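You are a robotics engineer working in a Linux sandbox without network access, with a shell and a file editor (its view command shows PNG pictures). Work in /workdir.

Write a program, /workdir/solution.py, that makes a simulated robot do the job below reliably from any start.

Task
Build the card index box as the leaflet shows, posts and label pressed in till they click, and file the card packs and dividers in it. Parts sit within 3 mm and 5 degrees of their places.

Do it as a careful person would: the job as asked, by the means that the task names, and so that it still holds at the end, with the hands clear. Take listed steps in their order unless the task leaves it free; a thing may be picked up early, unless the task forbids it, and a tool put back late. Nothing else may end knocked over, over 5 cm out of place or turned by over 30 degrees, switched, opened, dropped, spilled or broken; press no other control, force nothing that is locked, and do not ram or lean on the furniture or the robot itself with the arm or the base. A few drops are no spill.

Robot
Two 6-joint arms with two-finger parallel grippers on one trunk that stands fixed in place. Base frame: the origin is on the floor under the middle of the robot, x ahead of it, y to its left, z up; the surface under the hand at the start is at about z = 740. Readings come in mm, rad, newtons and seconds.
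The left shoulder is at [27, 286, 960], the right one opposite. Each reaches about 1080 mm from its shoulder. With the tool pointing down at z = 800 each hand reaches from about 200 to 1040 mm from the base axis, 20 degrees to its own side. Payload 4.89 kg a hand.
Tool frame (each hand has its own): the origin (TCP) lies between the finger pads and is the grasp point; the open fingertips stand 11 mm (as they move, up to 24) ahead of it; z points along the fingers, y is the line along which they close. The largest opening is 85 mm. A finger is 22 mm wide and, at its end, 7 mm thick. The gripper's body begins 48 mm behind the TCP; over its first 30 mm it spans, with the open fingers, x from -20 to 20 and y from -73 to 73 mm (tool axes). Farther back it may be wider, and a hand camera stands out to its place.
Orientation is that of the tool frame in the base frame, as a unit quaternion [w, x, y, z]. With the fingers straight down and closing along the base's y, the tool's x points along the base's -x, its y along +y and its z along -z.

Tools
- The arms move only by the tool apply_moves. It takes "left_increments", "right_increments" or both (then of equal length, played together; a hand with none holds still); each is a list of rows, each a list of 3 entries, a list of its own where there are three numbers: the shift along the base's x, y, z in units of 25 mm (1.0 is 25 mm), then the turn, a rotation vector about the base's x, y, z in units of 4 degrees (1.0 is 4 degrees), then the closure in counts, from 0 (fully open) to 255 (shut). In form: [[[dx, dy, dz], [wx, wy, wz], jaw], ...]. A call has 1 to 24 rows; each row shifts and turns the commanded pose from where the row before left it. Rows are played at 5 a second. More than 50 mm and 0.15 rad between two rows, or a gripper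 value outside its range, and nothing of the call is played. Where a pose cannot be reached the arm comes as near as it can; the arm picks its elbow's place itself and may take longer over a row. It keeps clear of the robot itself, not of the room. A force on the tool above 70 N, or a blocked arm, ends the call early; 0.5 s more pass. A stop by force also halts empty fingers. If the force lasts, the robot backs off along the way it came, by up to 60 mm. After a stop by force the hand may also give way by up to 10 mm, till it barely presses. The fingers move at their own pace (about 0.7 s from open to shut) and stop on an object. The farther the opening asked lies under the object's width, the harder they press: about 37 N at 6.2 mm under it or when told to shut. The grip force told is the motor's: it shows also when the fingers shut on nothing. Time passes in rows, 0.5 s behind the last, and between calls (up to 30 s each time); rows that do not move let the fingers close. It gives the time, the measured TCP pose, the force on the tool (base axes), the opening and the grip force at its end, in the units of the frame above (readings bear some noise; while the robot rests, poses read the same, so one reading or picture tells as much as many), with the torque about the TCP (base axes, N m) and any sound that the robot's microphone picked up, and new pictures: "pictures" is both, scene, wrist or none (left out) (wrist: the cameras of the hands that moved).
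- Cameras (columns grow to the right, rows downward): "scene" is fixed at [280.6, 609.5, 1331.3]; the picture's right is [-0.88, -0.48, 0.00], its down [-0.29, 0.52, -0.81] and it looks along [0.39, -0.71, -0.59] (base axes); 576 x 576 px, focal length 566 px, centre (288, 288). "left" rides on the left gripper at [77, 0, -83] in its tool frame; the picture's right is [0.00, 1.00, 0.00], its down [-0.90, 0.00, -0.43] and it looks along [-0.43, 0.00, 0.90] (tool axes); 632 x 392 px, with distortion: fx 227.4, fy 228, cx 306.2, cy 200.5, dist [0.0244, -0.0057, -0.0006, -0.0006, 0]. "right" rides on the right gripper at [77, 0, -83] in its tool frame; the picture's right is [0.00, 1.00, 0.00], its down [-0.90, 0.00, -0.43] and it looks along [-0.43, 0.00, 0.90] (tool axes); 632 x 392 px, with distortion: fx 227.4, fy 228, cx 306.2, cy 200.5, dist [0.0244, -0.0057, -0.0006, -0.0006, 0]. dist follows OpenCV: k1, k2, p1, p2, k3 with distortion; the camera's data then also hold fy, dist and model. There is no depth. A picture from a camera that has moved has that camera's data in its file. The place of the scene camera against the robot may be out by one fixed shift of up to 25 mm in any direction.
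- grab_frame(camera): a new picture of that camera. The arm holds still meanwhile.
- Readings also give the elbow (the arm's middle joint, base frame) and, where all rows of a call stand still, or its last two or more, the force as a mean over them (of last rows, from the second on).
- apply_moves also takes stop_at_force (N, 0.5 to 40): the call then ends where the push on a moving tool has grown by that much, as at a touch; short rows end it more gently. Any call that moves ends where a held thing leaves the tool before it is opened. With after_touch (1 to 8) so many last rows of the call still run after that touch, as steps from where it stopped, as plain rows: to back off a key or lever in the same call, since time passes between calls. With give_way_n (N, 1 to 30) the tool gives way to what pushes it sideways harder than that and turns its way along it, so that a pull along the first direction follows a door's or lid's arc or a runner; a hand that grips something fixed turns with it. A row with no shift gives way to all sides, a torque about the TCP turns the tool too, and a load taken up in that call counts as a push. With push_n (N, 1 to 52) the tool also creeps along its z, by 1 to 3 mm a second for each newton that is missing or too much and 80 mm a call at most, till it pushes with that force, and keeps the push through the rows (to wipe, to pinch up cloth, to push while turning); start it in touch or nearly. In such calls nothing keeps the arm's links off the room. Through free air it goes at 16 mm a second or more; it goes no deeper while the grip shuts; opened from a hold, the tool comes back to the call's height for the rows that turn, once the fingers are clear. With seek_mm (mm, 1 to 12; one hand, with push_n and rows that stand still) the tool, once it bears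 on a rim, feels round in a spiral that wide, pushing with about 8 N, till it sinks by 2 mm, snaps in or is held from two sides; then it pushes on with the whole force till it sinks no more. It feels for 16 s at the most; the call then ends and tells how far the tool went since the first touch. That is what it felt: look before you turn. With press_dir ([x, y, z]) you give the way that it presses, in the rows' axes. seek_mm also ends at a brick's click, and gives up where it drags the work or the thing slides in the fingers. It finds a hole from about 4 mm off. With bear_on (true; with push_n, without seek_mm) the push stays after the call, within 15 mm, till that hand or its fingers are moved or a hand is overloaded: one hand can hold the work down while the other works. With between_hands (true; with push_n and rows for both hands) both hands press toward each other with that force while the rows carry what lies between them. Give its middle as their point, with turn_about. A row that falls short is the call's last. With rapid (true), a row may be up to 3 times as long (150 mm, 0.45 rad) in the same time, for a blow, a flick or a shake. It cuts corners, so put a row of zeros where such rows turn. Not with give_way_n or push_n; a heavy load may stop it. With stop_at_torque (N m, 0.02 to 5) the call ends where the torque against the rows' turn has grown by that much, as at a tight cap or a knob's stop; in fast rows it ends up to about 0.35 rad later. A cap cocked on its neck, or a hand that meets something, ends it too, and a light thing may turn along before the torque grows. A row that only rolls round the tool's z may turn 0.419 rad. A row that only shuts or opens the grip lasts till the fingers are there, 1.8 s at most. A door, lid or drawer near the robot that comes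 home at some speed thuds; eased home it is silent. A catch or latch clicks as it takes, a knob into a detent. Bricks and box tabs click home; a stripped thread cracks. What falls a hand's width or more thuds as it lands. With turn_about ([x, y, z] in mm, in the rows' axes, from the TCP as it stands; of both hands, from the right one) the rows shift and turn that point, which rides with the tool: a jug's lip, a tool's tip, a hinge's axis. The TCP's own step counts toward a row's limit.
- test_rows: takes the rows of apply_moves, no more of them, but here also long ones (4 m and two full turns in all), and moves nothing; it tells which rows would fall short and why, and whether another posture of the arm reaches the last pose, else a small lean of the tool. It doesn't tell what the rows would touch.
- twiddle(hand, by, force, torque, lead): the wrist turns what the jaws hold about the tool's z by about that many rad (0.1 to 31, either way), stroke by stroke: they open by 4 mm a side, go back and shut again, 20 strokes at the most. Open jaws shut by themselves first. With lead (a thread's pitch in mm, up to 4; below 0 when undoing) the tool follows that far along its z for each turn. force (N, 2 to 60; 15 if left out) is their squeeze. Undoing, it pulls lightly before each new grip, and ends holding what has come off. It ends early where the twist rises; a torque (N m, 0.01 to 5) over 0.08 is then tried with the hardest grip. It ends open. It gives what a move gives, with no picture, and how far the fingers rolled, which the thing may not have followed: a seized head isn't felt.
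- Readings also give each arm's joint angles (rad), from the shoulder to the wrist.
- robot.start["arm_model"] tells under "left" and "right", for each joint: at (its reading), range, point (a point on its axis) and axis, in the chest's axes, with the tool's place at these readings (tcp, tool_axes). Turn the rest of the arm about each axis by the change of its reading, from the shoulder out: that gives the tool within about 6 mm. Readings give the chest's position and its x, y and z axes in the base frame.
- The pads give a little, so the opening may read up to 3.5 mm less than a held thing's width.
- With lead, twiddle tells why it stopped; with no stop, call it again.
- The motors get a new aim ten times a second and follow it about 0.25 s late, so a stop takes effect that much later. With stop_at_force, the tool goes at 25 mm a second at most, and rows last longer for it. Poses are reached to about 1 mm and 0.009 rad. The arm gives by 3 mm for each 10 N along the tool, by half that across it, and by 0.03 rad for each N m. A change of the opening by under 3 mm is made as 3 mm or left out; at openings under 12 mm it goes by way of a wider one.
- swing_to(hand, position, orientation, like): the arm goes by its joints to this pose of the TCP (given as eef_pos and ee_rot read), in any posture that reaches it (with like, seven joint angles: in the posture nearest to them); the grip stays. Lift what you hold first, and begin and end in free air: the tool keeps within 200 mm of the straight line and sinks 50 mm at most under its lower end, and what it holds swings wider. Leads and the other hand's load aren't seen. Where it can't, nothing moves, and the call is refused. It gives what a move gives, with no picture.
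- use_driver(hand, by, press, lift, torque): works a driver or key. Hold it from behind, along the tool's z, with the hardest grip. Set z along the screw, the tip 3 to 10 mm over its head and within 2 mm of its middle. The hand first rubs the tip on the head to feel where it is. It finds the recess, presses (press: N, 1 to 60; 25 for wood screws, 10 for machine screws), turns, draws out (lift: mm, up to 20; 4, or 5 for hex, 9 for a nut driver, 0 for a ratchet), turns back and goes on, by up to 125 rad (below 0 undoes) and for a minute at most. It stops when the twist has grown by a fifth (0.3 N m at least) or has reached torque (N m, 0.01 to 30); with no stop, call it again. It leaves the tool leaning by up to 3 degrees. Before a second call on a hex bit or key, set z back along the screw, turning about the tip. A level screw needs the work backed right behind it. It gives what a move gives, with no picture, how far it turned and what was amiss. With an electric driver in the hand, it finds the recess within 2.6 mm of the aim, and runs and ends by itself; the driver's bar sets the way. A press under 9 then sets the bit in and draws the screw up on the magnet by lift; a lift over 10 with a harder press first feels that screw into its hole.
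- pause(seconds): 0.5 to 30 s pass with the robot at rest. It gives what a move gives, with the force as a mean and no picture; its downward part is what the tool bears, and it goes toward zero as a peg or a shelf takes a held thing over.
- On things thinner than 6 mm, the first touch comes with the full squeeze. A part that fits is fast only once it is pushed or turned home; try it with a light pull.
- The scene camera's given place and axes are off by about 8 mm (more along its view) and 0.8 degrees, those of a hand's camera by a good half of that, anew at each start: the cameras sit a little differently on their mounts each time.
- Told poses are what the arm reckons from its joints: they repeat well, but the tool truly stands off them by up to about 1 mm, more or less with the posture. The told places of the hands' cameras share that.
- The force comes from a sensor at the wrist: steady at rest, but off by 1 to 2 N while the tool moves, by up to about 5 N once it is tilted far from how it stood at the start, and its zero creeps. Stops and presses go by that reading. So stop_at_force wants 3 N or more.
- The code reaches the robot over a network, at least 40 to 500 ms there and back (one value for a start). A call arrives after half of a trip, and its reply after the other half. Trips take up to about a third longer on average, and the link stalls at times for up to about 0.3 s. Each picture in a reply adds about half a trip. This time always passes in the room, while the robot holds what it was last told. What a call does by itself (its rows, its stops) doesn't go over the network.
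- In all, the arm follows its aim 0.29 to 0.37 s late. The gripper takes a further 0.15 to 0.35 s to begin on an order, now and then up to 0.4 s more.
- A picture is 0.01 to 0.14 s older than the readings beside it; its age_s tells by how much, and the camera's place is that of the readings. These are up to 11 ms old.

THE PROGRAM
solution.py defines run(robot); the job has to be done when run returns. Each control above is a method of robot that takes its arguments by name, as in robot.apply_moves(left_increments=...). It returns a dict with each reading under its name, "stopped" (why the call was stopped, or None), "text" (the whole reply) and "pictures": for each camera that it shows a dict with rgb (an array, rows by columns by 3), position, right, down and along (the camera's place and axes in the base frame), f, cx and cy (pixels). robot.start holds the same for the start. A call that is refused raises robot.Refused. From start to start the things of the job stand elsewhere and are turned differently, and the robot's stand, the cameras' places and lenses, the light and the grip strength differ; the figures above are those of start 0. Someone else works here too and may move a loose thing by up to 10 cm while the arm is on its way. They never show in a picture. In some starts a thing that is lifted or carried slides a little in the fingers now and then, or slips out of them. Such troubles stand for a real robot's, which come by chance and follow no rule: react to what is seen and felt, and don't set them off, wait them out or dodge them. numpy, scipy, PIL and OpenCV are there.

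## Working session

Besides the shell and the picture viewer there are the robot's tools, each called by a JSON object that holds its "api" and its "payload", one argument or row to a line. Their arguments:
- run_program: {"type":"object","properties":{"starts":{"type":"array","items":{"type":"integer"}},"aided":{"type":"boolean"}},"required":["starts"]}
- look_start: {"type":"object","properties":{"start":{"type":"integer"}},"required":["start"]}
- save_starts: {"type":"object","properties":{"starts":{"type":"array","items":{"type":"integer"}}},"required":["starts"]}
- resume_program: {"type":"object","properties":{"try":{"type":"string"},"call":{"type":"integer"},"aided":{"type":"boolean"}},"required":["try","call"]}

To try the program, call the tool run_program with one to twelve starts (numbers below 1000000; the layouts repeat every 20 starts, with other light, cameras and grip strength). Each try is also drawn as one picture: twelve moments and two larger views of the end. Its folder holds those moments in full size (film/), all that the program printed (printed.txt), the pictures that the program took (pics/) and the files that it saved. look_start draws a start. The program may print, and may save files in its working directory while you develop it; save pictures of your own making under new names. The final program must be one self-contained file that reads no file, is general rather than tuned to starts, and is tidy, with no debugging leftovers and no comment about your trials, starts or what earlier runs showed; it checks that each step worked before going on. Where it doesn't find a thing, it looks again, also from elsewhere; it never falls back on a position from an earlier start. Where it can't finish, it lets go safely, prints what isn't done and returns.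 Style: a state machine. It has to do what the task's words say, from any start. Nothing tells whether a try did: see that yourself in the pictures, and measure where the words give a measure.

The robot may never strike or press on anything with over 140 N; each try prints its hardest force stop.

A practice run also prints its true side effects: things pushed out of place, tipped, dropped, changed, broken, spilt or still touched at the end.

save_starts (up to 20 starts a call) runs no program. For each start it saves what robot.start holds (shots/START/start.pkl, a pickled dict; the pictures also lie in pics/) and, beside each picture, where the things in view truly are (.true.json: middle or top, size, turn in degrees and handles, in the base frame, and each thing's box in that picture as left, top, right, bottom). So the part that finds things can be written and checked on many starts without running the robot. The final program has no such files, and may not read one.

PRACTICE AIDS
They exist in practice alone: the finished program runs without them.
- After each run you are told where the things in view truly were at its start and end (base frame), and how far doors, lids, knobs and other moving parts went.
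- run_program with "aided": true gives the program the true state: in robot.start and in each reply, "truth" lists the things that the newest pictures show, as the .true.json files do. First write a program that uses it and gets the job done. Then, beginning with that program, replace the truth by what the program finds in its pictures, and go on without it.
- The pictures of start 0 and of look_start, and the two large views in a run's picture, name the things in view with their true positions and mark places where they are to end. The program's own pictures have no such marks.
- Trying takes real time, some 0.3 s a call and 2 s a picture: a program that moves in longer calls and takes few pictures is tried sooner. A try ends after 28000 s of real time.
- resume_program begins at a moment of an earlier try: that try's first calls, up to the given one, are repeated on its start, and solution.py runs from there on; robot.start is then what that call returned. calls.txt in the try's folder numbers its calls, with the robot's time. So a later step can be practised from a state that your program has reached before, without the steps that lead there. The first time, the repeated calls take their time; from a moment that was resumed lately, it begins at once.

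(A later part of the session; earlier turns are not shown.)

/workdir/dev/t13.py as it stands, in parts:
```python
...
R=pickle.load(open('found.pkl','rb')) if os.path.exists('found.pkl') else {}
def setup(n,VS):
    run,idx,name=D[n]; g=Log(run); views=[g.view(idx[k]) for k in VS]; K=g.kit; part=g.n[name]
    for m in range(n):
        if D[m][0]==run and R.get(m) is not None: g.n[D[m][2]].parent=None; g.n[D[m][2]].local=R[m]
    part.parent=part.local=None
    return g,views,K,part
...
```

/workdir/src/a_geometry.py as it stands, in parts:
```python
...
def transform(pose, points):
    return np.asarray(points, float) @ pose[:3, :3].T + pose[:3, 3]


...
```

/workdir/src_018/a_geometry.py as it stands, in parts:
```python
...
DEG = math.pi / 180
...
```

```bash
cd /workdir; cat src/h_job.py
```

```text
# --------------------------------------------------------------------------
# The job
# --------------------------------------------------------------------------

MOST_VISITS = 14  # to one state for one part
CLEARANCE = 25.0  # under a part that is carried
CORNER_INSET = 4.0  # a divider's first corner goes in this far from the end of its slit
TIPPED, RAISED = -5.6 * DEG, 0.7 * DEG  # leans of a divider, toward the back
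UPRIGHT = (-1.0 * DEG, 2.6 * DEG)

# Offsets (along, across, skew) at which a part is offered again when it has not gone in
ACROSS = ((0, -1, 0), (0, 1, 0), (0, -2, 0), (0, 2, 0))
AROUND = ((0, 0, 0), (0.8, 0, 0), (-0.8, 0, 0), (0, 0.5, 0), (0, -0.5, 0), (0, 0, 0.5), (0, 0, -0.5),
          (1.6, 0, 0), (-1.6, 0, 0))


class State(Enum):
    """Each state is the method of Job that bears its name, and gives the next state."""
    CALIBRATE = auto()
    NEXT_STEP = auto()
    FIND = auto()
    GRASP = auto()
    CARRY = auto()
    GAUGE = auto()
    ALIGN = auto()
    INSERT = auto()
    FEEL = auto()
    SEAT = auto()
    SETTLE = auto()
    RELEASE = auto()
    PRESS = auto()
    CHECK = auto()
    STRAIGHTEN = auto()
    LOST = auto()
    LOCATE = auto()
    PICK_UP = auto()
    HAND_OVER = auto()
    REVIEW = auto()
    GIVE_UP = auto()
    FINISH = auto()
    DONE = auto()


class Job:
    def __init__(self, robot):
        self.robot, self.kit = robot, Kit()
        self.base = self.kit.base
        self.hands = {side: Hand(robot, side, self.kit) for side in ("left", "right")}
        self.hand = self.part = None
        self.grip = None  # the tool in the part's frame, as it is meant to hold the part
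        self.held = None  # the part in the tool's frame, as it was taken
        self.visits = Counter()
        self.shaken, self.reviews = [], 0

    def run(self):
        state = State.CALIBRATE
        while state is not State.DONE:
            try:
                self.visits[state] += 1
                if self.visits[state] > MOST_VISITS:
                    raise Trouble(f"too many attempts at the {self.part.name}")
                state = getattr(self, state.name.lower())()
            except Slipped:
                state = State.FINISH if self.visits[State.GIVE_UP] else State.LOST
            except (Trouble, self.robot.Refused) as trouble:
                print(f"Cannot go on: {trouble}.")
                state = {State.GIVE_UP: State.FINISH, State.FINISH: State.DONE}.get(state, State.GIVE_UP)
        left = [part.name for part in self.kit.parts if not part.done]
        print(f"Not done: {', '.join(left)}." if left else "The box is built and filled.")

    # ---- helpers

    def use(self, hand):
        """Parks the other hand, and goes on with this one."""
        if hand is not self.hand:
            self.other(hand).park()
            self.hand = hand

    def take_up(self, part):
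        self.part = part
        self.visits.clear()
        self.use(self.hands[part.kind.side])

    def note_shaking(self):
        self.shaken = [part for part in self.kit.on(self.base) if part.kind is DIVIDER and part is not self.part]

    def other(self, hand):
        return self.hands["right" if hand.side == "left" else "left"]

    def must_find(self, holder):
        if not search(self.hand, holder):
            raise Trouble(f"the {holder.name} was not found")

    def seat_pose(self):
        return self.base.pose @ self.part.seat

    def best_grip(self):
        """Of the two ways round to hold the part, the one that strains the wrist less."""
        roll, part = self.hand.roll, self.part
        return min(part.grips(), key=lambda grip: max(abs(roll(self.seat_pose() @ grip)),
                                                      abs(roll(part.pose @ grip)) - 30 * DEG))

    def look_at_part(self):
        """A picture from above the part and a little to one side."""
        part = self.part
        above = levelled(part.pose, part.pose[2, 3]) @ shift(-part.grip_x, 0, 45) @ self.grip
        self.hand.travel(above @ shift(-35 if part.shape.size[0] > 100 else 0, -50 * np.sign(above[0, 1]), 0))
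        return self.hand.look()

    def look_at_held(self):
        """Fits the held part and the base to a new picture, and tells whether the base is there."""
        view = self.hand.look()
        self.part.local = self.held
        fit([view], [self.part], self.part, IN_HAND, centre=shift(*self.grip[:3, 3]))
        return track(view, self.kit, self.base)

    def clear_height(self):
        """The height at which the part's foot clears all that stands between its rack and the base."""
        others = [part for part in self.kit.parts if part.known and part.parent in (self.part.rack, self.base, None)]
        return max(part.pose[2, 3] + part.shape.size[2] for part in others) + CLEARANCE

    def leading_point(self):
        """The point of the part's foot that goes in first, as a frame in the part's."""
        part = self.part
        x, y = part.shape.size[:2] / 2
        return shift(math.copysign(x, part.grip_x) * bool(part.kind.pitch), -y * bool(part.kind.lean))

    def goal(self, height):
        """Where the part is on its way in, this far from the seat."""
        kind, lead = self.part.kind, self.leading_point()
        end = np.sign(lead[0, 3])
        slant = shift(-end * CORNER_INSET, 3 * kind.lean) @ turn(x=kind.lean, y=end * kind.pitch)
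        rim = lead @ shift(z=kind.entry)
        return self.seat_pose() @ rim @ slant @ shift(z=height) @ inverse(rim)

    def tool_for(self, height):
        return self.goal(height) @ inverse(self.part.local)

    def height_over_seat(self):
        return (inverse(self.seat_pose()) @ self.part.pose @ self.leading_point())[2, 3]

    def entered(self):
        return self.height_over_seat() < self.part.kind.entry - 2.5

    def line_up(self, goal, tolerance=0.25):
        """Corrects the aim until the readings put the part's foot at the goal."""
        hand, part, lead = self.hand, self.part, self.leading_point()
        for attempt in range(6):
            foot = part.pose @ lead
            error = to_vector(inverse(foot) @ goal @ lead)
            skew = abs(error[5]) * part.shape.size[0] / 2
            if attempt and max(abs(error[0]) / 1.5, abs(error[1]), skew, abs(error[2]) / 4) < tolerance:
                return
            error[3:5] *= length(error[3:5]) > 0.5 * DEG
            error[5] *= skew > 0.2
            aim = foot @ from_vector(error) @ inverse(foot) @ hand.aim
            hand.move(shift(z=4) @ aim, aim, speed=6)

    def advance(self, height, **options):
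        """Moves the part along its own height till it is this far over the seat; False at a touch."""
        step = self.part.pose[:3, 2] * (height - self.height_over_seat())
        return self.hand.move(shift(*step) @ self.hand.aim, **options)

    def poke(self, along=0.0, across=0.0, skew=0.0):
        """Offers the part to its seat, and tells whether it went in."""
        kind = self.part.kind
        self.line_up(self.goal(kind.entry + 2) @ shift(along, across) @ turn(z=2 * skew / self.part.shape.size[0]))
        self.advance(kind.entry - 5.5, speed=GENTLE, stop_at_force=kind.push)
        return self.entered()

    def retry(self):
        self.advance(self.part.kind.entry + 15, speed=CAREFUL)
        return State.CARRY

    # ---- states: getting ready

    def calibrate(self):
        for hand in self.hands.values():
            self.use(hand)
            for _ in range(4):
                hand.mount = hand.told_mount
                self.must_find(self.base)
                if calibrate_camera(hand):
                    break
            else:
                raise Trouble(f"the {hand.side} camera could not be calibrated")
        return State.NEXT_STEP

    def next_step(self):
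        waiting = [part for part in self.kit.parts if not part.done]
        if not waiting:
            return State.REVIEW
        self.take_up(waiting[0])
        self.note_shaking()
        return State.FIND

    # ---- states: fetching a part

    def find(self):
        part = self.part
        if not part.known:
            self.must_find(part.parent)
        self.grip = self.best_grip()
        self.hand.set_opening(part.kind.opening)
        view = self.look_at_part()
        if part.parent is None:
            if track(view, self.kit, part):
                return State.GRASP
        elif not track(view, self.kit, part.parent):
            self.must_find(part.parent)
            return State.FIND
        else:
            part.local = part.slot
            if stands_in_place(view, part):
                return State.GRASP
        part.parent, part.local, part.last_seen = None, None, part.pose
        return State.FIND if part.kind is PACK and search(self.hand, part) else State.LOCATE

    def grasp(self):
        hand, part = self.hand, self.part
        upright = levelled(part.pose, part.pose[2, 3])
        target = upright @ self.grip
        hand.move(shift(z=45) @ target, speed=25)
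        if not (hand.move(target, speed=5, stop_at_force=8) and hand.close_on(part.shape.size[1])):
            return State.LOST
        x, _, z = (inverse(upright) @ hand.pose)[:3, 3] - self.grip[:3, 3]
        self.held = inverse(shift(x, 0, z) @ self.grip)
        part.parent, part.local = hand, self.held
        hand.move(shift(z=20) @ hand.aim, speed=5)
        return State.CARRY

    def carry(self):
        target = self.tool_for(self.clear_height() - self.seat_pose()[2, 3])
        self.hand.travel(target, target[2, 3])
        if self.look_at_held():
            return State.GAUGE
        self.must_find(self.base)
        return State.CARRY

    # ---- states: putting it in

    def gauge(self):
        """Touches the rim beside the seat, which tells how far the part sticks out of the fingers."""
        part, entry = self.part, self.part.kind.entry
        beside = shift(y=-5.5 if part.kind is PACK else -3.5)
        self.hand.move(self.goal(entry + 16) @ beside @ inverse(part.local), speed=10, stop_at_force=5)
        self.line_up(self.goal(entry + 12) @ beside, 0.6)
        if self.advance(entry - 4, speed=GENTLE, stop_at_force=4):
            return self.retry()
        slide = self.height_over_seat() - entry
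        if abs(slide) > 0.8:
            part.local = self.held = self.held @ shift(z=-slide)
        return State.ALIGN

    def align(self):
        self.hand.move(shift(z=4) @ self.hand.aim, self.tool_for(self.part.kind.entry + 8), speed=10)
        return State.INSERT if self.look_at_held() else self.retry()

    def insert(self):
        self.hand.clicked = False
        return State.SEAT if self.poke() else State.FEEL

    def feel(self):
        """Feels for the seat round the place where the part has met the rim."""
        kind = self.part.kind
        if kind.clicks:
            self.hand.play(self.hand.still(2), push_n=8, seek_mm=4)
        else:
            any(self.poke(*offset) for offset in (ACROSS if kind.pitch else AROUND))
        return State.SEAT if self.entered() else self.retry()

    def seat(self):
        hand, part = self.hand, self.part
        if part.kind.pitch:
            lead = self.leading_point()
            end = np.sign(lead[0, 3])
            self.advance(2.5, speed=2)
            along = self.seat_pose()[:3, 0] * end
            hand.move(shift(*along * (CORNER_INSET + 1.5)) @ hand.aim, speed=0.5, stop_at_force=3)
            corner = part.pose @ lead @ shift(z=part.kind.entry - self.height_over_seat())
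            hand.move(*(corner @ turn(y=-end * part.kind.pitch * share) @ inverse(corner) @ hand.aim
                        for share in (1 / 3, 2 / 3, 1)))
        if self.height_over_seat() > 8:
            self.advance(4, speed=3, stop_at_force=9)
        self.advance(-2, speed=1, stop_at_force=part.kind.push + 2)
        if not hand.clicked and self.height_over_seat() > (5.5 if part.kind.clicks else 2.0):
            return self.retry()
        return State.SETTLE if part.kind is PACK else State.RELEASE

    def settle(self):
        """A pack has play in its bay.  It is left at the front, clear of the divider behind it."""
        hand, part = self.hand, self.part
        if not track(hand.look(), self.kit, self.base):
            return self.retry()
        seat, lead = self.seat_pose(), self.leading_point()
        x = transform(inverse(seat), part.pose[:3, 3])[0]
        goal = seat @ shift(x, -1.0, 0.3) @ lead @ turn(x=part.kind.lean) @ inverse(lead)
        hand.home_in(goal @ inverse(part.local), speed=1)
        return State.RELEASE

    def release(self):
        hand, part = self.hand, self.part
        part.parent, part.local = self.base, part.seat
        hand.open_to(part.shape.size[1] + (4 if part.kind.lean else 6))
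        hand.move(hand.aim @ shift(z=-part.kind.depth - 6), speed=5)
        return State.PRESS if part.kind.clicks and not hand.clicked else State.CHECK

    def press(self):
        """Presses on the part with the shut fingers, harder and harder till it clicks."""
        hand, part = self.hand, self.part
        top = self.seat_pose() @ shift(z=fingertip_reach(0) + part.shape.size[2] - self.grip[2, 3]) @ self.grip
        hand.set_opening(0)
        hand.travel(shift(z=12) @ top)
        hand.open_to(0)
        hand.move(shift(z=-1) @ top, speed=3, stop_at_force=5)
        for force in (14, 22, 30, 38, 46, 52):
            if not hand.clicked:
                relief = shift(*hand.force[:2] / SIDE_STIFFNESS)
                hand.play(hand.rows_to(relief @ hand.aim, FAST) + hand.still(6), push_n=force)
        home = hand.clicked or abs(hand.pose[2, 3] - top[2, 3]) < 1.2
        hand.move(shift(z=30) @ hand.aim, speed=CAREFUL)
        return State.CHECK if home else State.LOST

    def check(self):
        """Looks whether the part stands in its seat."""
        part = self.part
        self.hand.set_opening(part.kind.opening)
        view = self.look_at_part()
        if not track(view, self.kit, self.base):
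            self.must_find(self.base)
            return State.CHECK
        if part.kind is DIVIDER:
            lean_of(view, part)
        if not stands_in_place(view, part):
            return State.LOST
        part.local, part.done = part.seat, True
        return State.STRAIGHTEN if part.kind is DIVIDER else State.NEXT_STEP

    def straighten(self):
        """A divider stays upright only with its foot against the back wall of its slit.  The open
        fingers tip it forward, which levers the foot there, and then raise it, till it stays."""
        hand, part = self.hand, self.part
        lever = part.shape.size[2] - part.kind.depth - part.kind.entry
        touch = SLIT_PLAY + (part.kind.opening - part.shape.size[1]) / 2

        def tool(across, up=0.0):
            return self.seat_pose() @ shift(0, across, up) @ self.grip

        hand.set_opening(part.kind.opening)
        hand.travel(tool(0, 25))
        view = hand.look()
        if not track(view, self.kit, self.base):
            return State.CHECK
        if UPRIGHT[0] <= lean_of(view, part) <= UPRIGHT[1]:
            return State.NEXT_STEP
        if self.visits[State.STRAIGHTEN] == MOST_VISITS:
            print(f"The {part.name} does not stay upright.")
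            return State.NEXT_STEP
        self.note_shaking()
        if hand.move(tool(0), speed=5, stop_at_force=6):
            hand.move(tool(lever * TIPPED - touch), speed=3)
            hand.move(tool(lever * TIPPED + touch - 1), speed=8)
            hand.move(tool(lever * RAISED + touch), speed=1.5)
            hand.move(tool(0), speed=4)
        hand.move(tool(0, 25), speed=6)
        hand.play(hand.still(6))
        return State.STRAIGHTEN

    # ---- states: getting a lost part back

    def lost(self):
        hand, part = self.hand, self.part
        part.parent, part.local, part.last_seen, part.done = None, None, part.pose, False
        hand.open_to(part.kind.opening)
        hand.move(hand.aim @ shift(z=-40), speed=CAREFUL)
        return State.LOCATE

    def locate(self):
        part = self.part
        if self.visits[State.LOCATE] > 2:
            raise Trouble(f"the {part.name} was not found")
        part.parent, part.local = part.rack, part.slot
        return State.FIND

    # ---- states: ending

    def review(self):
        """Looks once more at each divider that later work may have shaken."""
        self.reviews += 1
        if not self.shaken or self.reviews > MOST_VISITS:
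            return State.FINISH
        self.take_up(self.shaken.pop())
        self.grip = self.best_grip()
        return State.STRAIGHTEN

    def give_up(self):
        """Sets down what a hand holds, at the part's place in its rack."""
        part = self.part
        for hand in self.hands.values():
            if hand.holding and part.parent is hand:
                target = part.rack.pose @ part.slot @ inverse(part.local)
                hand.travel(shift(z=60) @ target)
                hand.move(target, speed=3, stop_at_force=6)
                hand.open_to(hand.gap + 10)
                hand.move(hand.aim @ shift(z=-40), speed=CAREFUL)
        return State.FINISH

    def finish(self):
        for hand in self.hands.values():
            hand.park()
        return State.DONE


def run(robot):
    Job(robot).run()
```

```bash
cd /workdir; cat dev/t13.py dev/ds.py dev/lib.py dev/x9.py dev/m.py; cat dev/show.py dev/flow.py dev/brief.py
```

```text
from ds import *
import os
D=drops(); sel=[int(a) for a in sys.argv[2].split(',')] if len(sys.argv)>2 else range(len(D))
VS=[int(c) for c in sys.argv[1]]
R=pickle.load(open('found.pkl','rb')) if os.path.exists('found.pkl') else {}
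def setup(n,VS):
    run,idx,name=D[n]; g=Log(run); views=[g.view(idx[k]) for k in VS]; K=g.kit; part=g.n[name]
    for m in range(n):
        if D[m][0]==run and R.get(m) is not None: g.n[D[m][2]].parent=None; g.n[D[m][2]].local=R[m]
    part.parent=part.local=None
    return g,views,K,part
def sc(views,part):
    L=part.local; part.local=None; C=[Clues(v,part) for v in views]; part.local=L
    print('   paint %.2f'%np.mean([c.paint_score(transform(L,part.shape.inner)) for c in C]),end=' ')
    return box_scores(C,(L@shift(*part.shape.middle))[None],part.shape.core)[0]/part.shape.core.sum()/len(views)
def err(g,part):
    c=transform(part.pose,[0,0,part.shape.size[2]/2])
    T=[t for t in g.e['truth'] if sorted(t.get('size',[]))==sorted(part.shape.size.tolist())]
    t=min(T,key=lambda t:length(t['centre']-c)); tilt=math.acos(np.clip(part.pose[2,2],-1,1))/DEG
    return c-t['centre'],t['tilt'],tilt
if __name__=='__main__':
  ims=[]
  for n in sel:
    g,views,K,part=setup(n,VS); t0=time.time()
    ok=locate_in(views,part); part.last_seen=g.e['last']
    if ok:
        set_right_way_up(views,part)
        if part.shape.line: print('line %.3f %.3f'%(line_contrast(views,part,part.shape.line),line_contrast(views,part,part.shape.size[2]-part.shape.line)),end='')
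    R[n]=part.local
    if ok: print(n,part.name,'%.1fs'%(time.time()-t0),'sup %.2f'%support(views,[part]),'score %.2f'%(sc(views,part)),'err %s tilt %s/%.0f'%err(g,part),'dist %.0f'%length((part.pose-g.e['last'])[:2,3]),flush=True)
    else: print(n,part.name,'NOT FOUND',flush=True)
  pickle.dump(R,open('found.pkl','wb'))
from lib import *
def drops(pattern='02[567]_start*'):
    out=[]
    for d in sorted(glob.glob('/workdir/runs/'+pattern)):
        try: L=pickle.load(open(d+'/log.pkl','rb'))
        except Exception: continue
        idx=[i for i,e in enumerate(L) if e['state']=='locate']
        for k in range(0,len(idx),6): out.append((d.split('/')[-1],idx[k:k+6],L[idx[k]]['part']))
    return out
if __name__=='__main__':
    D=drops(); ims=[]
    for n,(run,idx,name) in enumerate(D):
        g=Log(run); im=cv2.imread(g.files[idx[1]])[:,:,::-1][0:300,156:456].copy()
        im=cv2.resize(im,(280,280),interpolation=cv2.INTER_AREA)
        cv2.putText(im,'%d %s %s'%(n,run[9:],name),(3,14),0,.5,(255,255,0),1); ims.append(im)
    print(len(D)); tile(ims,'/workdir/pics/a.png',7)
import sys,pickle,time,types,glob,numpy as np
sys.path.insert(0,'/workdir/dev'); from draw import *
np.set_printoptions(precision=2,suppress=True,linewidth=200)
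S=types.ModuleType('S'); sys.modules['S']=S
exec(compile(''.join(open(f).read() for f in sorted(glob.glob('/workdir/src/[a-y]_*.py'))),'S','exec'),S.__dict__)
globals().update({k:v for k,v in S.__dict__.items() if k[0]!='_'})
def tool(r,h):
    q=r[h+'_ee_rot']; T=shift(*r[h+'_eef_pos']); T[:3,:3]=Rotation.from_quat([*q[1:],q[0]]).as_matrix(); return T
def mount(r,h):
    p=r['pictures'][h]; T=shift(*p['position']); T[:3,:3]=Rotation.from_matrix(np.array([p['right'],p['down'],p['along']]).T).as_matrix(); return inverse(tool(r,h))@T
class Log:
    def __init__(s,run):
        s.run=run if run.startswith('/') else '/workdir/runs/'+run; s.L=pickle.load(open(s.run+'/log.pkl','rb')); s.kit=Kit()
        s.files=[f for f in sorted(glob.glob(s.run+'/pics/*.png'),key=lambda f:int(f.split('/')[-1].split('_')[0])) if not f.split('/')[-1].startswith('000_')]
    def view(s,i,when='after'):
        e=s.L[i]; K=s.kit; names={b.name:b for b in K.bodies}
        hand=types.SimpleNamespace(pose=e['tool'],side=e['side'])
        for n,(p,loc) in e[when].items():
            b=names[n]; b.parent=None if p is None else names.get(p,hand); b.local=loc
        pic=dict(e['pic']); pic['rgb']=cv2.imread(s.files[i])[:,:,::-1]
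        s.n=names; s.e=e
        return View(pic,e['tool'],e['mount'],e['gap'],e['white'],K.bodies)
    def show(s,i,Z=2,crop=None,when='after',only=None):
        v=s.view(i,when); im=overlay(S,v,[b for b in s.kit.bodies if only is None or any(o in b.name for o in only)],Z,crop)
        im=np.ascontiguousarray(im); cv2.putText(im,'%d %s'%(i,s.e['part']),(5,20),0,.7,(255,255,0),2); return im


# drop dataset
def _drop(job, part, rng):
    job.take_up(part)
    st = State.FIND
    for _ in range(4):
        st = getattr(job, st.name.lower())()
        if st is State.CARRY: break
    else: raise Trouble('no grasp')
    h = job.hand
    target = job.tool_for(job.clear_height() - job.seat_pose()[2, 3])
    start = shift(z=target[2, 3] - h.aim[2, 3]) @ h.aim
    share = float(np.clip(rng.uniform(-0.1, 1.3), 0, 1))
    mid = start @ from_vector(to_vector(inverse(start) @ target) * share)
    mid[:3, 3] = start[:3, 3] + (target[:3, 3] - start[:3, 3]) * share
    if share == 1: mid = shift(z=-rng.uniform(0, 20)) @ mid
    h.move(start, mid)
    part.parent, part.local, part.last_seen = None, None, part.pose
    h.open_to(part.shape.size[1] + 8)
    h.play(h.still(5))
    print('dropped', part.name, 'share %.2f' % share, part.last_seen[:3, 3], h.reply.get('heard'))
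    _views(job, part)
def _views(job, part):
    h = job.hand
    h.set_opening(WIDEST)
    P = np.r_[part.last_seen[:2, 3], TABLE + 20]
    job._state = 'locate'
    for tx, ty in ((0, 0), (22, 0), (10, 24), (-8, 12), (-8, -12), (10, -24)):
        T = h.facing(P, 290, turn(ty * DEG, -tx * DEG, 0) @ turn(y=CLEAR_SIGHT) @ DOWN)
        h.move(shift(z=max(0, T[2, 3] - h.aim[2, 3])) @ h.aim, T)
        h.look()
def _build(job, part):
    job.take_up(part)
    st = State.FIND
    for _ in range(22):
        st = getattr(job, st.name.lower())()
        if st in (State.NEXT_STEP, State.STRAIGHTEN): return
    raise RuntimeError('no build')
def _DEV(job):
    rng = np.random.default_rng(int(job.robot.start['right_eef_pos'][0] * 10) + int(job.robot.start['pictures']['left']['f'] * 100))
    job.calibrate()
    for part in job.kit.parts:
        if MODE == 0 and part.kind is PANEL: break
        if MODE == 1 and part.kind is PACK: break
        try:
            (_drop if any(w in part.name for w in DROP) else _build)(job, part, *([rng] if any(w in part.name for w in DROP) else []))
        except (Slipped, Trouble) as e:
            print('exception', part.name, repr(e)); part.parent, part.local, part.last_seen = None, None, part.pose; _views(job, part)
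    job.finish()
_CAP=650; MODE=2; DROP=('green divider','blue pack','pink pack','red divider')
from lib import *
# show.py run i,j,k [Z] [x0,y0,x1,y1]
g=Log(sys.argv[1]); Z=int(sys.argv[3]) if len(sys.argv)>3 else 2
crop=[int(a) for a in sys.argv[4].split(',')] if len(sys.argv)>4 else None
ims=[g.show(int(i),Z,crop) for i in sys.argv[2].split(',')]
tile(ims,'/workdir/pics/a.png',max(1,min(len(ims),2000//ims[0].shape[1])))
import sys,glob,re
C={'CHECK':'K','CALIBRATE':'c','FINISH':'end','FEEL':'f','GAUGE':'g','SETTLE':'s','STRAIGHTEN':'u','FIND':'F','GRASP':'G','CARRY':'C','ALIGN':'A','INSERT':'I','RELEASE':'R','PRESS':'P','SEAT':'S'}
for d in sorted(glob.glob('/workdir/runs/%s_start*'%sys.argv[1]),key=lambda d:int(d.split('start')[1])):
    out=[];cur=[];name=''
    for l in open(d+'/trace.txt'):
        if l[0]==' ' or not l.strip(): continue
        w=l.split()
        if w[0]=='NEXT_STEP':
            if cur and ''.join(cur) not in ('FGCgAISRK','FGCgAISRPK','FGCgAISsRK','c'): out.append(name+':'+''.join(cur).replace('FGCgAISRK','.'))
            cur=[]; continue
        name=' '.join(w[1:]); cur.append(C.get(w[0],'('+w[0].lower()+')'))
    out.append(''.join(cur))
    print(d.split('_start')[1],' | '.join(out),'||',open(d+'/printed.txt').read().strip().replace('\n',' '))
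import sys,re
t=open(sys.argv[1]+'/trace.txt').read().split('\n')
pat=sys.argv[2] if len(sys.argv)>2 else '.'
cur=''
for l in t:
    if l and l[0]!=' ': cur=l
    if not re.search(pat,cur): continue
    l=re.sub(r"\{'stopped in row.*?\"\}?$|; the commanded pose.*",'',l)
    l=re.sub(r" T \[.*?\]",'',l); l=re.sub(r' +',' ',l).replace('[ ','[').replace(' ]',']').replace("stopped in row","ROW").replace("'stop_at_force'","saf")
    if l.startswith(' look'): print(l.strip(),end=':'); continue
    if re.match(r' #\d+ t\d+ . 1 \[',l): continue
    print(l[:200])
```

```bash
cd /workdir/dev; python3 ds.py; cat draw.py; python3 - <<'E'
from t13 import *
for n,(run,idx,name) in enumerate(D):
    P=R.get(n)
    if P is None: print(n,name,None); continue
    g,views,K,part=setup(n,[0])
    part.local=P
    c=transform(P,part.shape.middle)
    print(n,run[9:],name,'c',c,'up-axis',np.abs(P[2,:3]).argmax(),'tilt %.0f'%(math.acos(min(1,np.abs(P[2,:3]).max()))/DEG))
E
```

```text
41
import numpy as np, cv2
def overlay(S,view,bodies,Z=2,crop=None):
    im=cv2.resize(np.clip(view.rgb*1.2,0,255).astype(np.uint8),None,fx=Z,fy=Z,interpolation=cv2.INTER_CUBIC)
    for b in bodies:
        if not b.known: continue
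        e=S.Edges(view,[b],1.5)
        if not len(e.points): continue
        off,st=e.peaks(1.5); px=view.project(e.points)[0]
        for p,o,s,x in zip(px,off,st,e.expected):
            c=(0,255,0) if s>0 and abs(o)<.8 else (255,0,0)
            if not x: c=(0,200,255) if c[1] else (255,0,255)
            cv2.circle(im,tuple(np.rint(((p+.5)*Z-.5)*8).astype(int)),4 if Z<3 else 8,c,-1,cv2.LINE_AA,3)
    if crop: im=im[crop[1]*Z:crop[3]*Z,crop[0]*Z:crop[2]*Z]
    return im
def tile(ims,fn,n=2):
    H=max(i.shape[0] for i in ims); W=max(i.shape[1] for i in ims)
    a=[np.pad(i,((0,H-i.shape[0]),(0,W-i.shape[1]),(0,0))) for i in ims]
    while len(a)%n: a.append(a[0]*0)
    cv2.imwrite(fn,np.vstack([np.hstack(a[i:i+n]) for i in range(0,len(a),n)])[:,:,::-1])Traceback (most recent call last):
  File "<stdin>", line 1, in <module>
  File "/workdir/dev/t13.py", line 4, in <module>
    VS=[int(c) for c in sys.argv[1]]
                        ~~~~~~~~^^^
IndexError: list index out of range
```

View /workdir/pics/a.png

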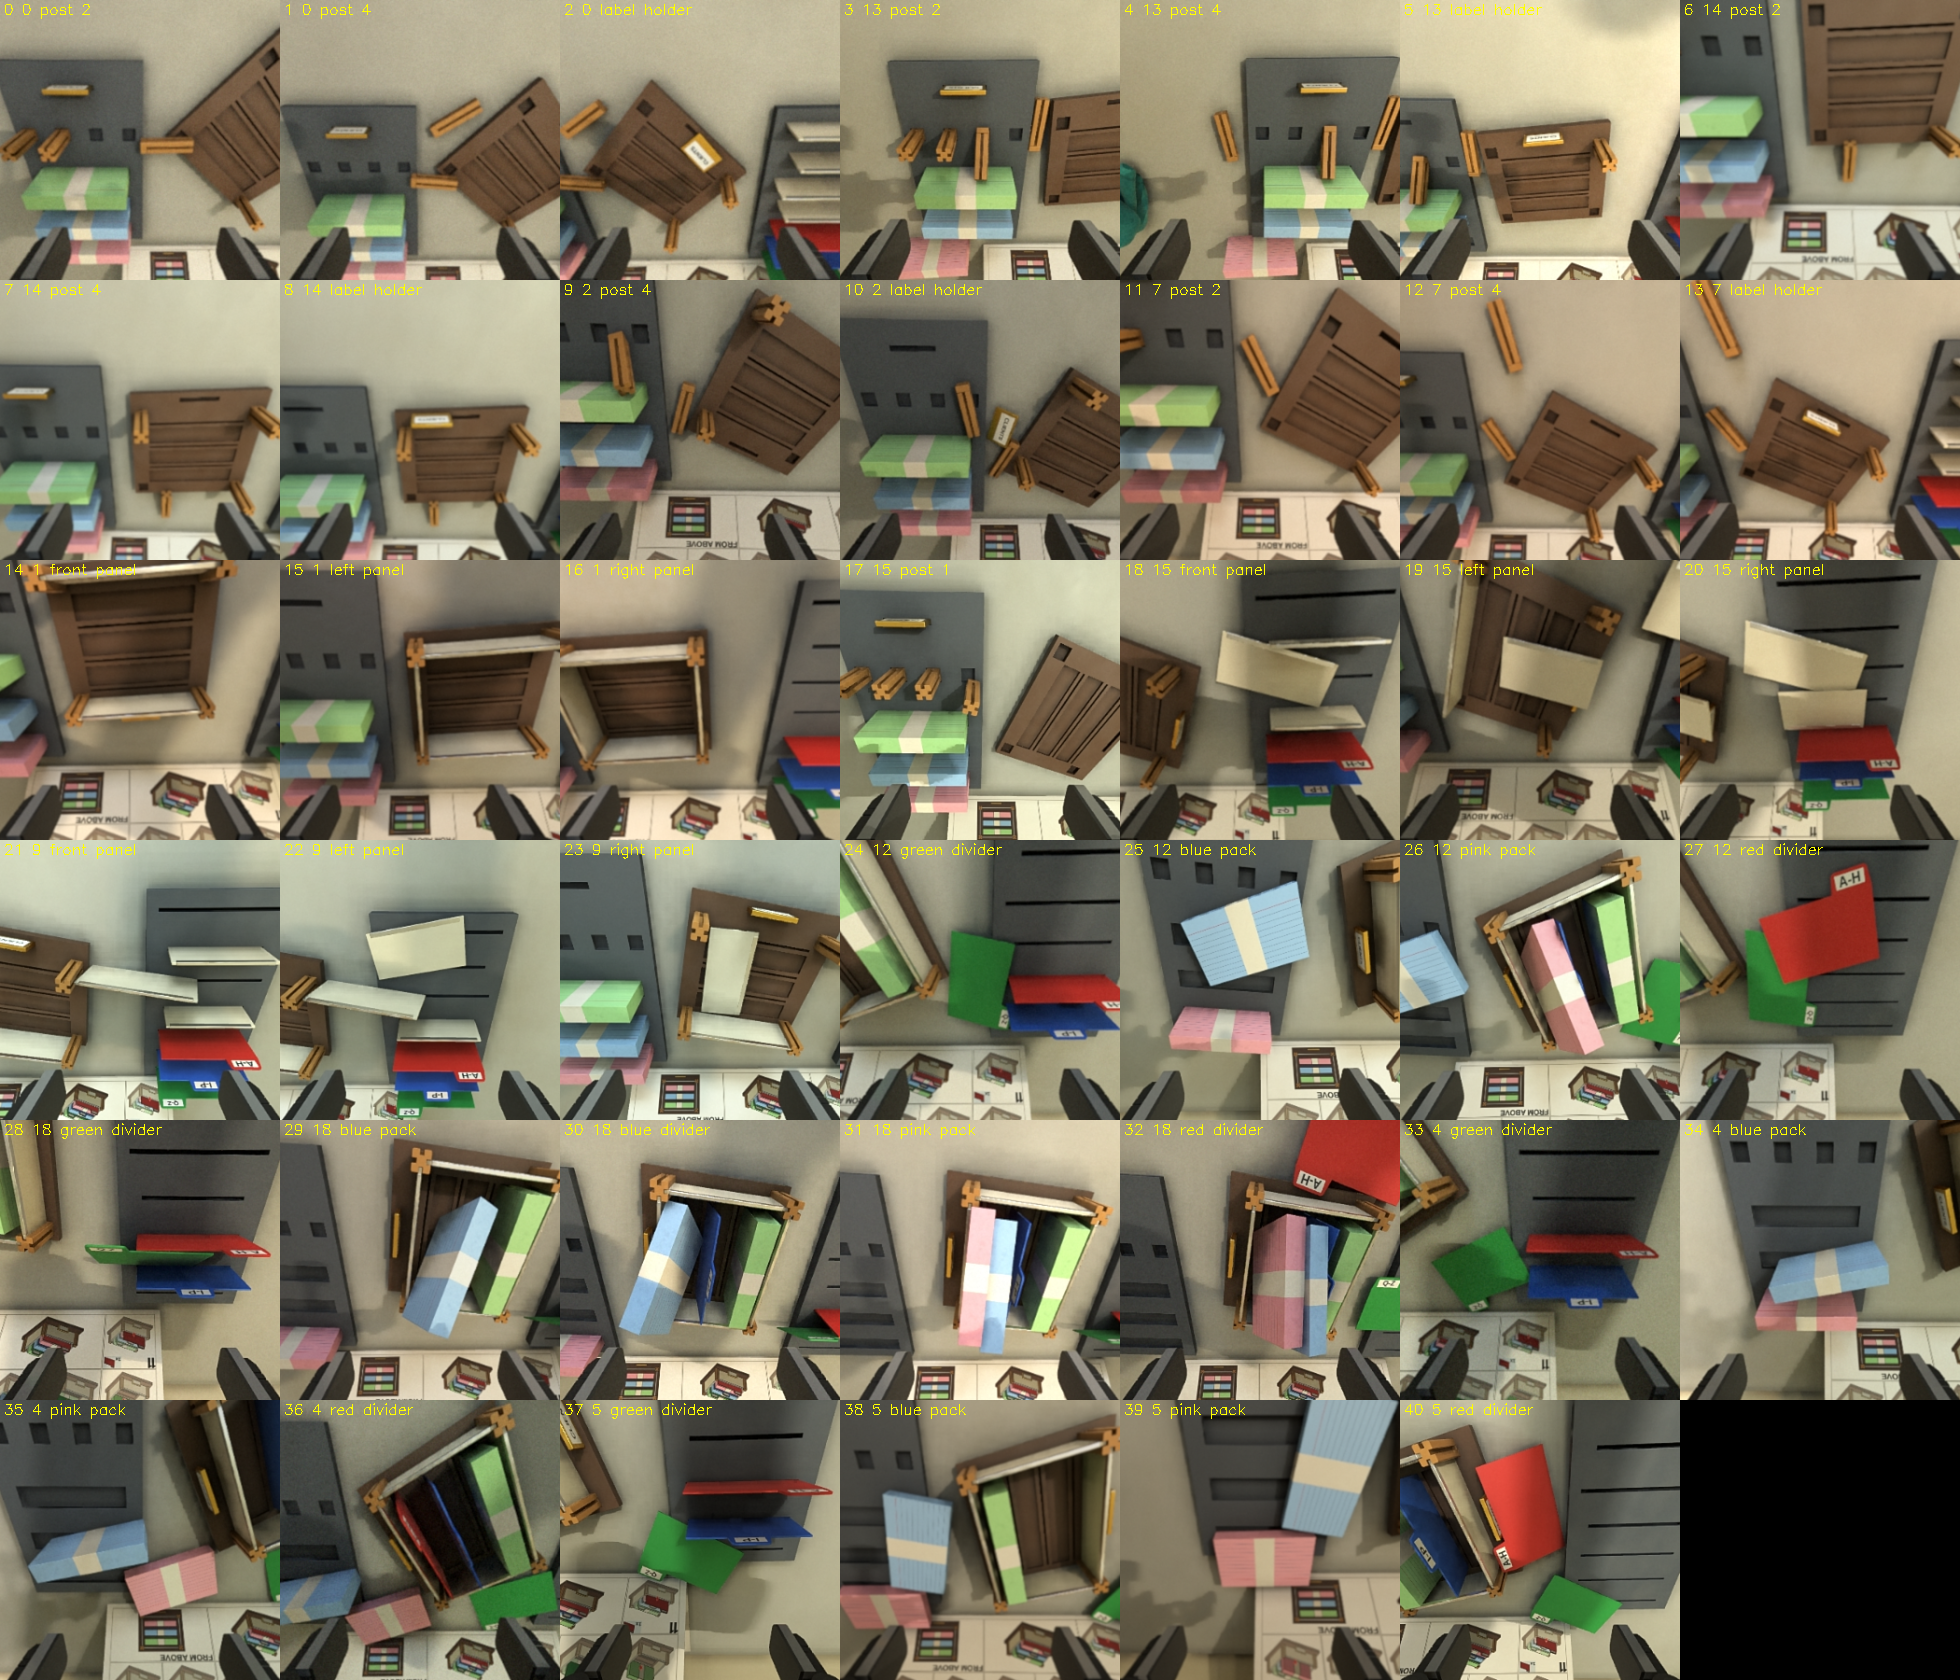

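```bash
cd /workdir; ls shots | head -30; python3 - <<'E'
import json,glob
for s in range(20):
    f=glob.glob(f'shots/{s}/pics/*scene*.true.json')[0]
    T=json.load(open(f))
    T=T if isinstance(T,list) else T.get('things',T)
    if s==0: print(json.dumps(T[0]))
    out=[]
    for t in T:
        n=t.get('name') or t.get('label')
        if any(w in n for w in ('post','panel ','pack','divider','label')) and 'rack' not in n: continue
        c=t.get('centre') or t.get('top')
        out.append('%s %s %s y%s t%s'%(n[:14],[round(x) for x in c],[round(x) for x in t.get('size',[])],t.get('yaw'),t.get('tilt')))
    print(s,' | '.join(out))
E
```

```text
0
1
10
11
12
13
14
15
16
17
18
19
2
3
4
5
6
7
8
9
{"name": "index box base", "centre": [601.0, 23.0, 748.0], "size": [178.0, 167.0, 16.0], "yaw": -134.0, "tilt": 0, "foot_top_z": [740.0, 756.0], "box": [236, 280, 377, 375]}
0 index box base [601, 23, 748] [178, 167, 16] y-134.0 t0 | long box panel [530, 255, 775] [141, 3, 58] y-90.0 t2 | short box pane [572, 255, 775] [115, 3, 58] y-90.0 t2 | long box panel [614, 255, 775] [141, 3, 58] y-90.0 t3 | short box pane [656, 255, 775] [115, 3, 58] y-90.0 t2
1 index box base [643, -7, 748] [178, 167, 16] y93.0 t0 | long box panel [530, 255, 775] [141, 3, 58] y-90.0 t2 | short box pane [572, 255, 775] [115, 3, 58] y-90.0 t2 | long box panel [614, 255, 775] [141, 3, 58] y-90.0 t3 | short box pane [656, 255, 775] [115, 3, 58] y-90.0 t2
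2 index box base [621, -85, 748] [178, 167, 16] y64.0 t0 | long box panel [480, 155, 775] [141, 3, 58] y-90.0 t2 | short box pane [522, 155, 775] [115, 3, 58] y-90.0 t2 | long box panel [564, 155, 775] [141, 3, 58] y-90.0 t3 | short box pane [606, 155, 775] [115, 3, 58] y-90.0 t2
3 index box base [655, 27, 748] [178, 167, 16] y-140.0 t0 | long box panel [530, 255, 775] [141, 3, 58] y-90.0 t2 | short box pane [572, 255, 775] [115, 3, 58] y-90.0 t2 | long box panel [614, 255, 775] [141, 3, 58] y-90.0 t3 | short box pane [656, 255, 775] [115, 3, 58] y-90.0 t2
4 index box base [561, -41, 748] [178, 167, 16] y29.0 t0 | long box panel [481, 209, 775] [141, 3, 58] y-91.0 t2 | short box pane [523, 209, 775] [115, 3, 58] y-91.0 t2 | long box panel [565, 208, 775] [141, 3, 58] y-91.0 t3 | short box pane [607, 208, 775] [115, 3, 58] y-91.0 t2
5 index box base [663, 11, 748] [178, 167, 16] y-165.0 t0 | long box panel [533, 259, 775] [141, 3, 58] y-89.0 t2 | short box pane [575, 260, 775] [115, 3, 58] y-89.0 t2 | long box panel [618, 261, 775] [141, 3, 58] y-89.0 t3 | short box pane [659, 261, 775] [115, 3, 58] y-89.0 t2
6 index box base [614, 23, 748] [178, 167, 16] y-155.0 t0 | short box pane [522, 255, 775] [115, 3, 58] y-90.0 t2 | long box panel [564, 255, 775] [141, 3, 58] y-90.0 t3 | short box pane [606, 255, 775] [115, 3, 58] y-90.0 t2 | panel rack [605, 255, 749] [170, 290, 18] y-90.0 t0
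7 index box base [717, -81, 748] [178, 167, 16] y-117.0 t0 | long box panel [580, 155, 775] [141, 3, 58] y-90.0 t2 | short box pane [622, 155, 775] [115, 3, 58] y-90.0 t2 | long box panel [664, 155, 775] [141, 3, 58] y-90.0 t3 | short box pane [706, 155, 775] [115, 3, 58] y-90.0 t2
8 index box base [628, 9, 748] [178, 167, 16] y-101.0 t0 | long box panel [543, 258, 775] [141, 3, 58] y-90.0 t2 | short box pane [585, 258, 775] [115, 3, 58] y-90.0 t2 | long box panel [627, 258, 775] [141, 3, 58] y-90.0 t3 | short box pane [669, 258, 775] [115, 3, 58] y-90.0 t2
9 index box base [634, -2, 748] [178, 167, 16] y-99.0 t0 | long box panel [530, 255, 775] [141, 3, 58] y-90.0 t2 | short box pane [572, 255, 775] [115, 3, 58] y-90.0 t2 | long box panel [614, 255, 775] [141, 3, 58] y-90.0 t3 | short box pane [656, 255, 775] [115, 3, 58] y-90.0 t2
10 index box base [681, -61, 748] [178, 167, 16] y-94.0 t0 | long box panel [580, 205, 775] [141, 3, 58] y-90.0 t2 | short box pane [622, 205, 775] [115, 3, 58] y-90.0 t2 | long box panel [664, 205, 775] [141, 3, 58] y-90.0 t3 | short box pane [706, 205, 775] [115, 3, 58] y-90.0 t2
11 index box base [669, 14, 748] [178, 167, 16] y178.0 t0 | long box panel [530, 255, 775] [141, 3, 58] y-90.0 t2 | short box pane [572, 255, 775] [115, 3, 58] y-90.0 t2 | long box panel [614, 255, 775] [141, 3, 58] y-90.0 t3 | short box pane [656, 255, 775] [115, 3, 58] y-90.0 t2
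12 index box base [644, 3, 748] [178, 167, 16] y20.0 t0 | long box panel [530, 255, 775] [141, 3, 58] y-90.0 t2 | short box pane [572, 255, 775] [115, 3, 58] y-90.0 t2 | long box panel [614, 255, 775] [141, 3, 58] y-90.0 t3 | short box pane [656, 255, 775] [115, 3, 58] y-90.0 t2
13 index box base [577, -60, 748] [178, 167, 16] y-84.0 t0 | long box panel [480, 205, 775] [141, 3, 58] y-90.0 t2 | short box pane [522, 205, 775] [115, 3, 58] y-90.0 t2 | long box panel [564, 205, 775] [141, 3, 58] y-90.0 t3 | short box pane [606, 205, 775] [115, 3, 58] y-90.0 t2
14 index box base [722, -4, 748] [178, 167, 16] y-88.0 t0 | long box panel [630, 255, 775] [141, 3, 58] y-90.0 t2 | short box pane [672, 255, 775] [115, 3, 58] y-90.0 t2 | long box panel [714, 255, 775] [141, 3, 58] y-90.0 t3 | short box pane [756, 255, 775] [115, 3, 58] y-90.0 t2
15 index box base [662, 2, 748] [178, 167, 16] y159.0 t0 | long box panel [536, 255, 775] [141, 3, 58] y-88.0 t2 | short box pane [578, 257, 775] [115, 3, 58] y-88.0 t2 | long box panel [620, 258, 775] [141, 3, 58] y-88.0 t3 | short box pane [662, 259, 775] [115, 3, 58] y-88.0 t2
16 index box base [665, 19, 748] [178, 167, 16] y-88.0 t0 | long box panel [530, 255, 775] [141, 3, 58] y-90.0 t2 | short box pane [572, 255, 775] [115, 3, 58] y-90.0 t2 | long box panel [614, 255, 775] [141, 3, 58] y-90.0 t3 | short box pane [656, 255, 775] [115, 3, 58] y-90.0 t2
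17 index box base [556, -52, 748] [178, 167, 16] y-8.0 t0 | long box panel [480, 205, 775] [141, 3, 58] y-90.0 t2 | short box pane [522, 205, 775] [115, 3, 58] y-90.0 t2 | long box panel [564, 205, 775] [141, 3, 58] y-90.0 t3 | short box pane [606, 205, 775] [115, 3, 58] y-90.0 t2
18 index box base [610, 23, 748] [178, 167, 16] y-7.0 t0 | long box panel [537, 259, 775] [141, 3, 58] y-91.0 t2 | short box pane [579, 259, 775] [115, 3, 58] y-91.0 t2 | long box panel [621, 258, 775] [141, 3, 58] y-91.0 t3 | short box pane [663, 258, 775] [115, 3, 58] y-91.0 t2
19 index box base [732, -54, 748] [178, 167, 16] y-166.0 t0 | long box panel [630, 205, 775] [141, 3, 58] y-90.0 t2 | short box pane [672, 205, 775] [115, 3, 58] y-90.0 t2 | long box panel [714, 205, 775] [141, 3, 58] y-90.0 t3 | short box pane [756, 205, 775] [115, 3, 58] y-90.0 t2
```

View /workdir/start0/pics/000_scene.png

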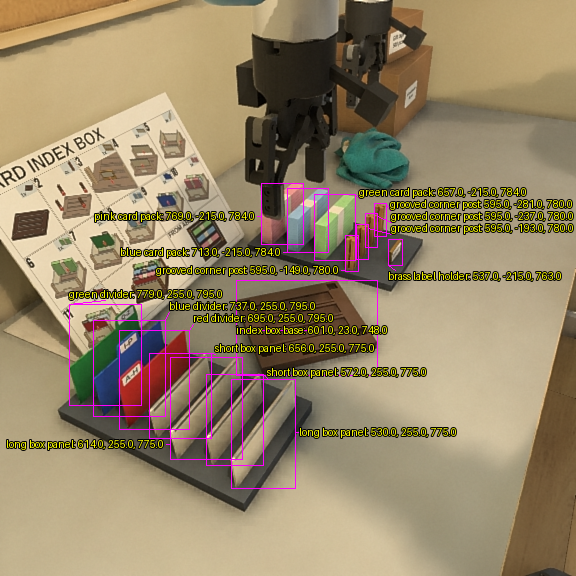

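```bash
cd /workdir; python3 - <<'E'
import json,numpy as np,cv2
c=json.load(open('start0/pics/000_scene.json')); print({k:v for k,v in c.items()})
P=np.array(c['position']);R,Dn,A=[np.array(c[k]) for k in ('right','down','along')]
def ray(u,v): return A+R*(u-c['cx'])/c['f']+Dn*(v-c['cy'])/c['f']
def at(u,v,ax,val): r=ray(u,v); return P+r*(val-P[ax])/r[ax]
im=cv2.imread('shots/0/pics/000_scene.png'); cv2.imwrite('pics/a.png',cv2.resize(im[60:400,0:340],None,fx=3,fy=3,interpolation=cv2.INTER_CUBIC))
for uv in ((100,368),(252,262),(130,345)): print(uv,at(*uv,2,740))
b=at(252,262,2,740); print(at(165,93,1,b[1]))
print('edge',at(500,576,2,740),at(576,190,2,740))
E
```

```text
{'position': [280.6, 609.5, 1331.3], 'right': [-0.8751, -0.484, 0.0], 'down': [-0.286, 0.5171, -0.8067], 'along': [0.3904, -0.7059, -0.5909], 'f': 565.7, 'cx': 288.0, 'cy': 288.0, 'age_s': 0.037}
(100, 368) [818.04942889 213.6756731  740.        ]
(252, 262) [ 770.91018093 -136.65688779  740.        ]
(130, 345) [813.67883207 153.288809   740.        ]
[ 931.29470815 -136.65688779 1031.6288819 ]
edge [231.50960154 241.10136525 740.        ] [ 273.29835274 -756.04980709  740.        ]
```

View /workdir/pics/a.png

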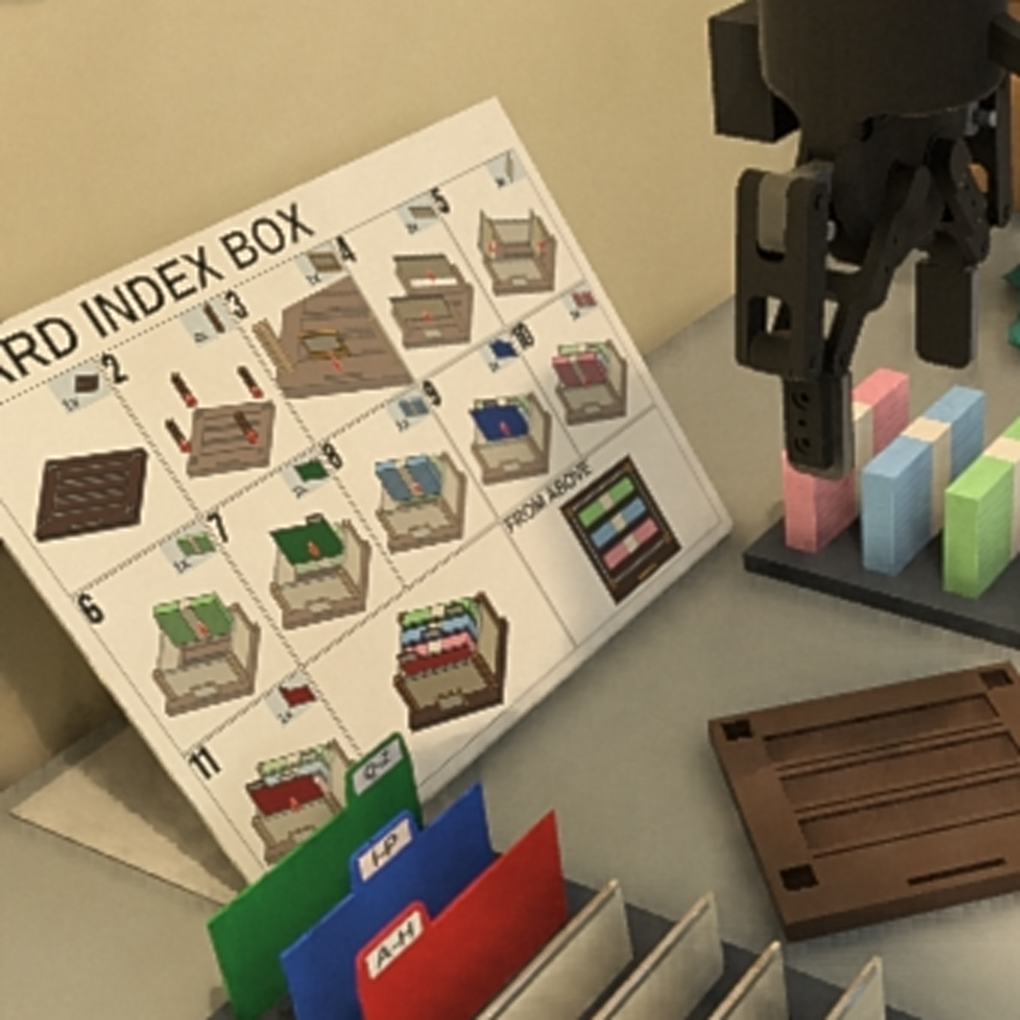

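```bash
cd /workdir; python3 - <<'E'
import json,numpy as np,cv2
c=json.load(open('start0/pics/000_scene.json'))
P=np.array(c['position']);R,Dn,A=[np.array(c[k]) for k in ('right','down','along')]
def ray(u,v): return A+R*(u-c['cx'])/c['f']+Dn*(v-c['cy'])/c['f']
def at(u,v,ax,val): r=ray(u,v); return P+r*(val-P[ax])/r[ax]
b=at(243,235,2,742); print(b,at(141,330,2,742),at(165,92.5,1,b[1]))
E
```

```text
[ 837.29279237 -209.11204112  742.        ] [820.79632601 118.94998219 742.        ] [ 994.32693168 -209.11204112 1003.47119656]
```

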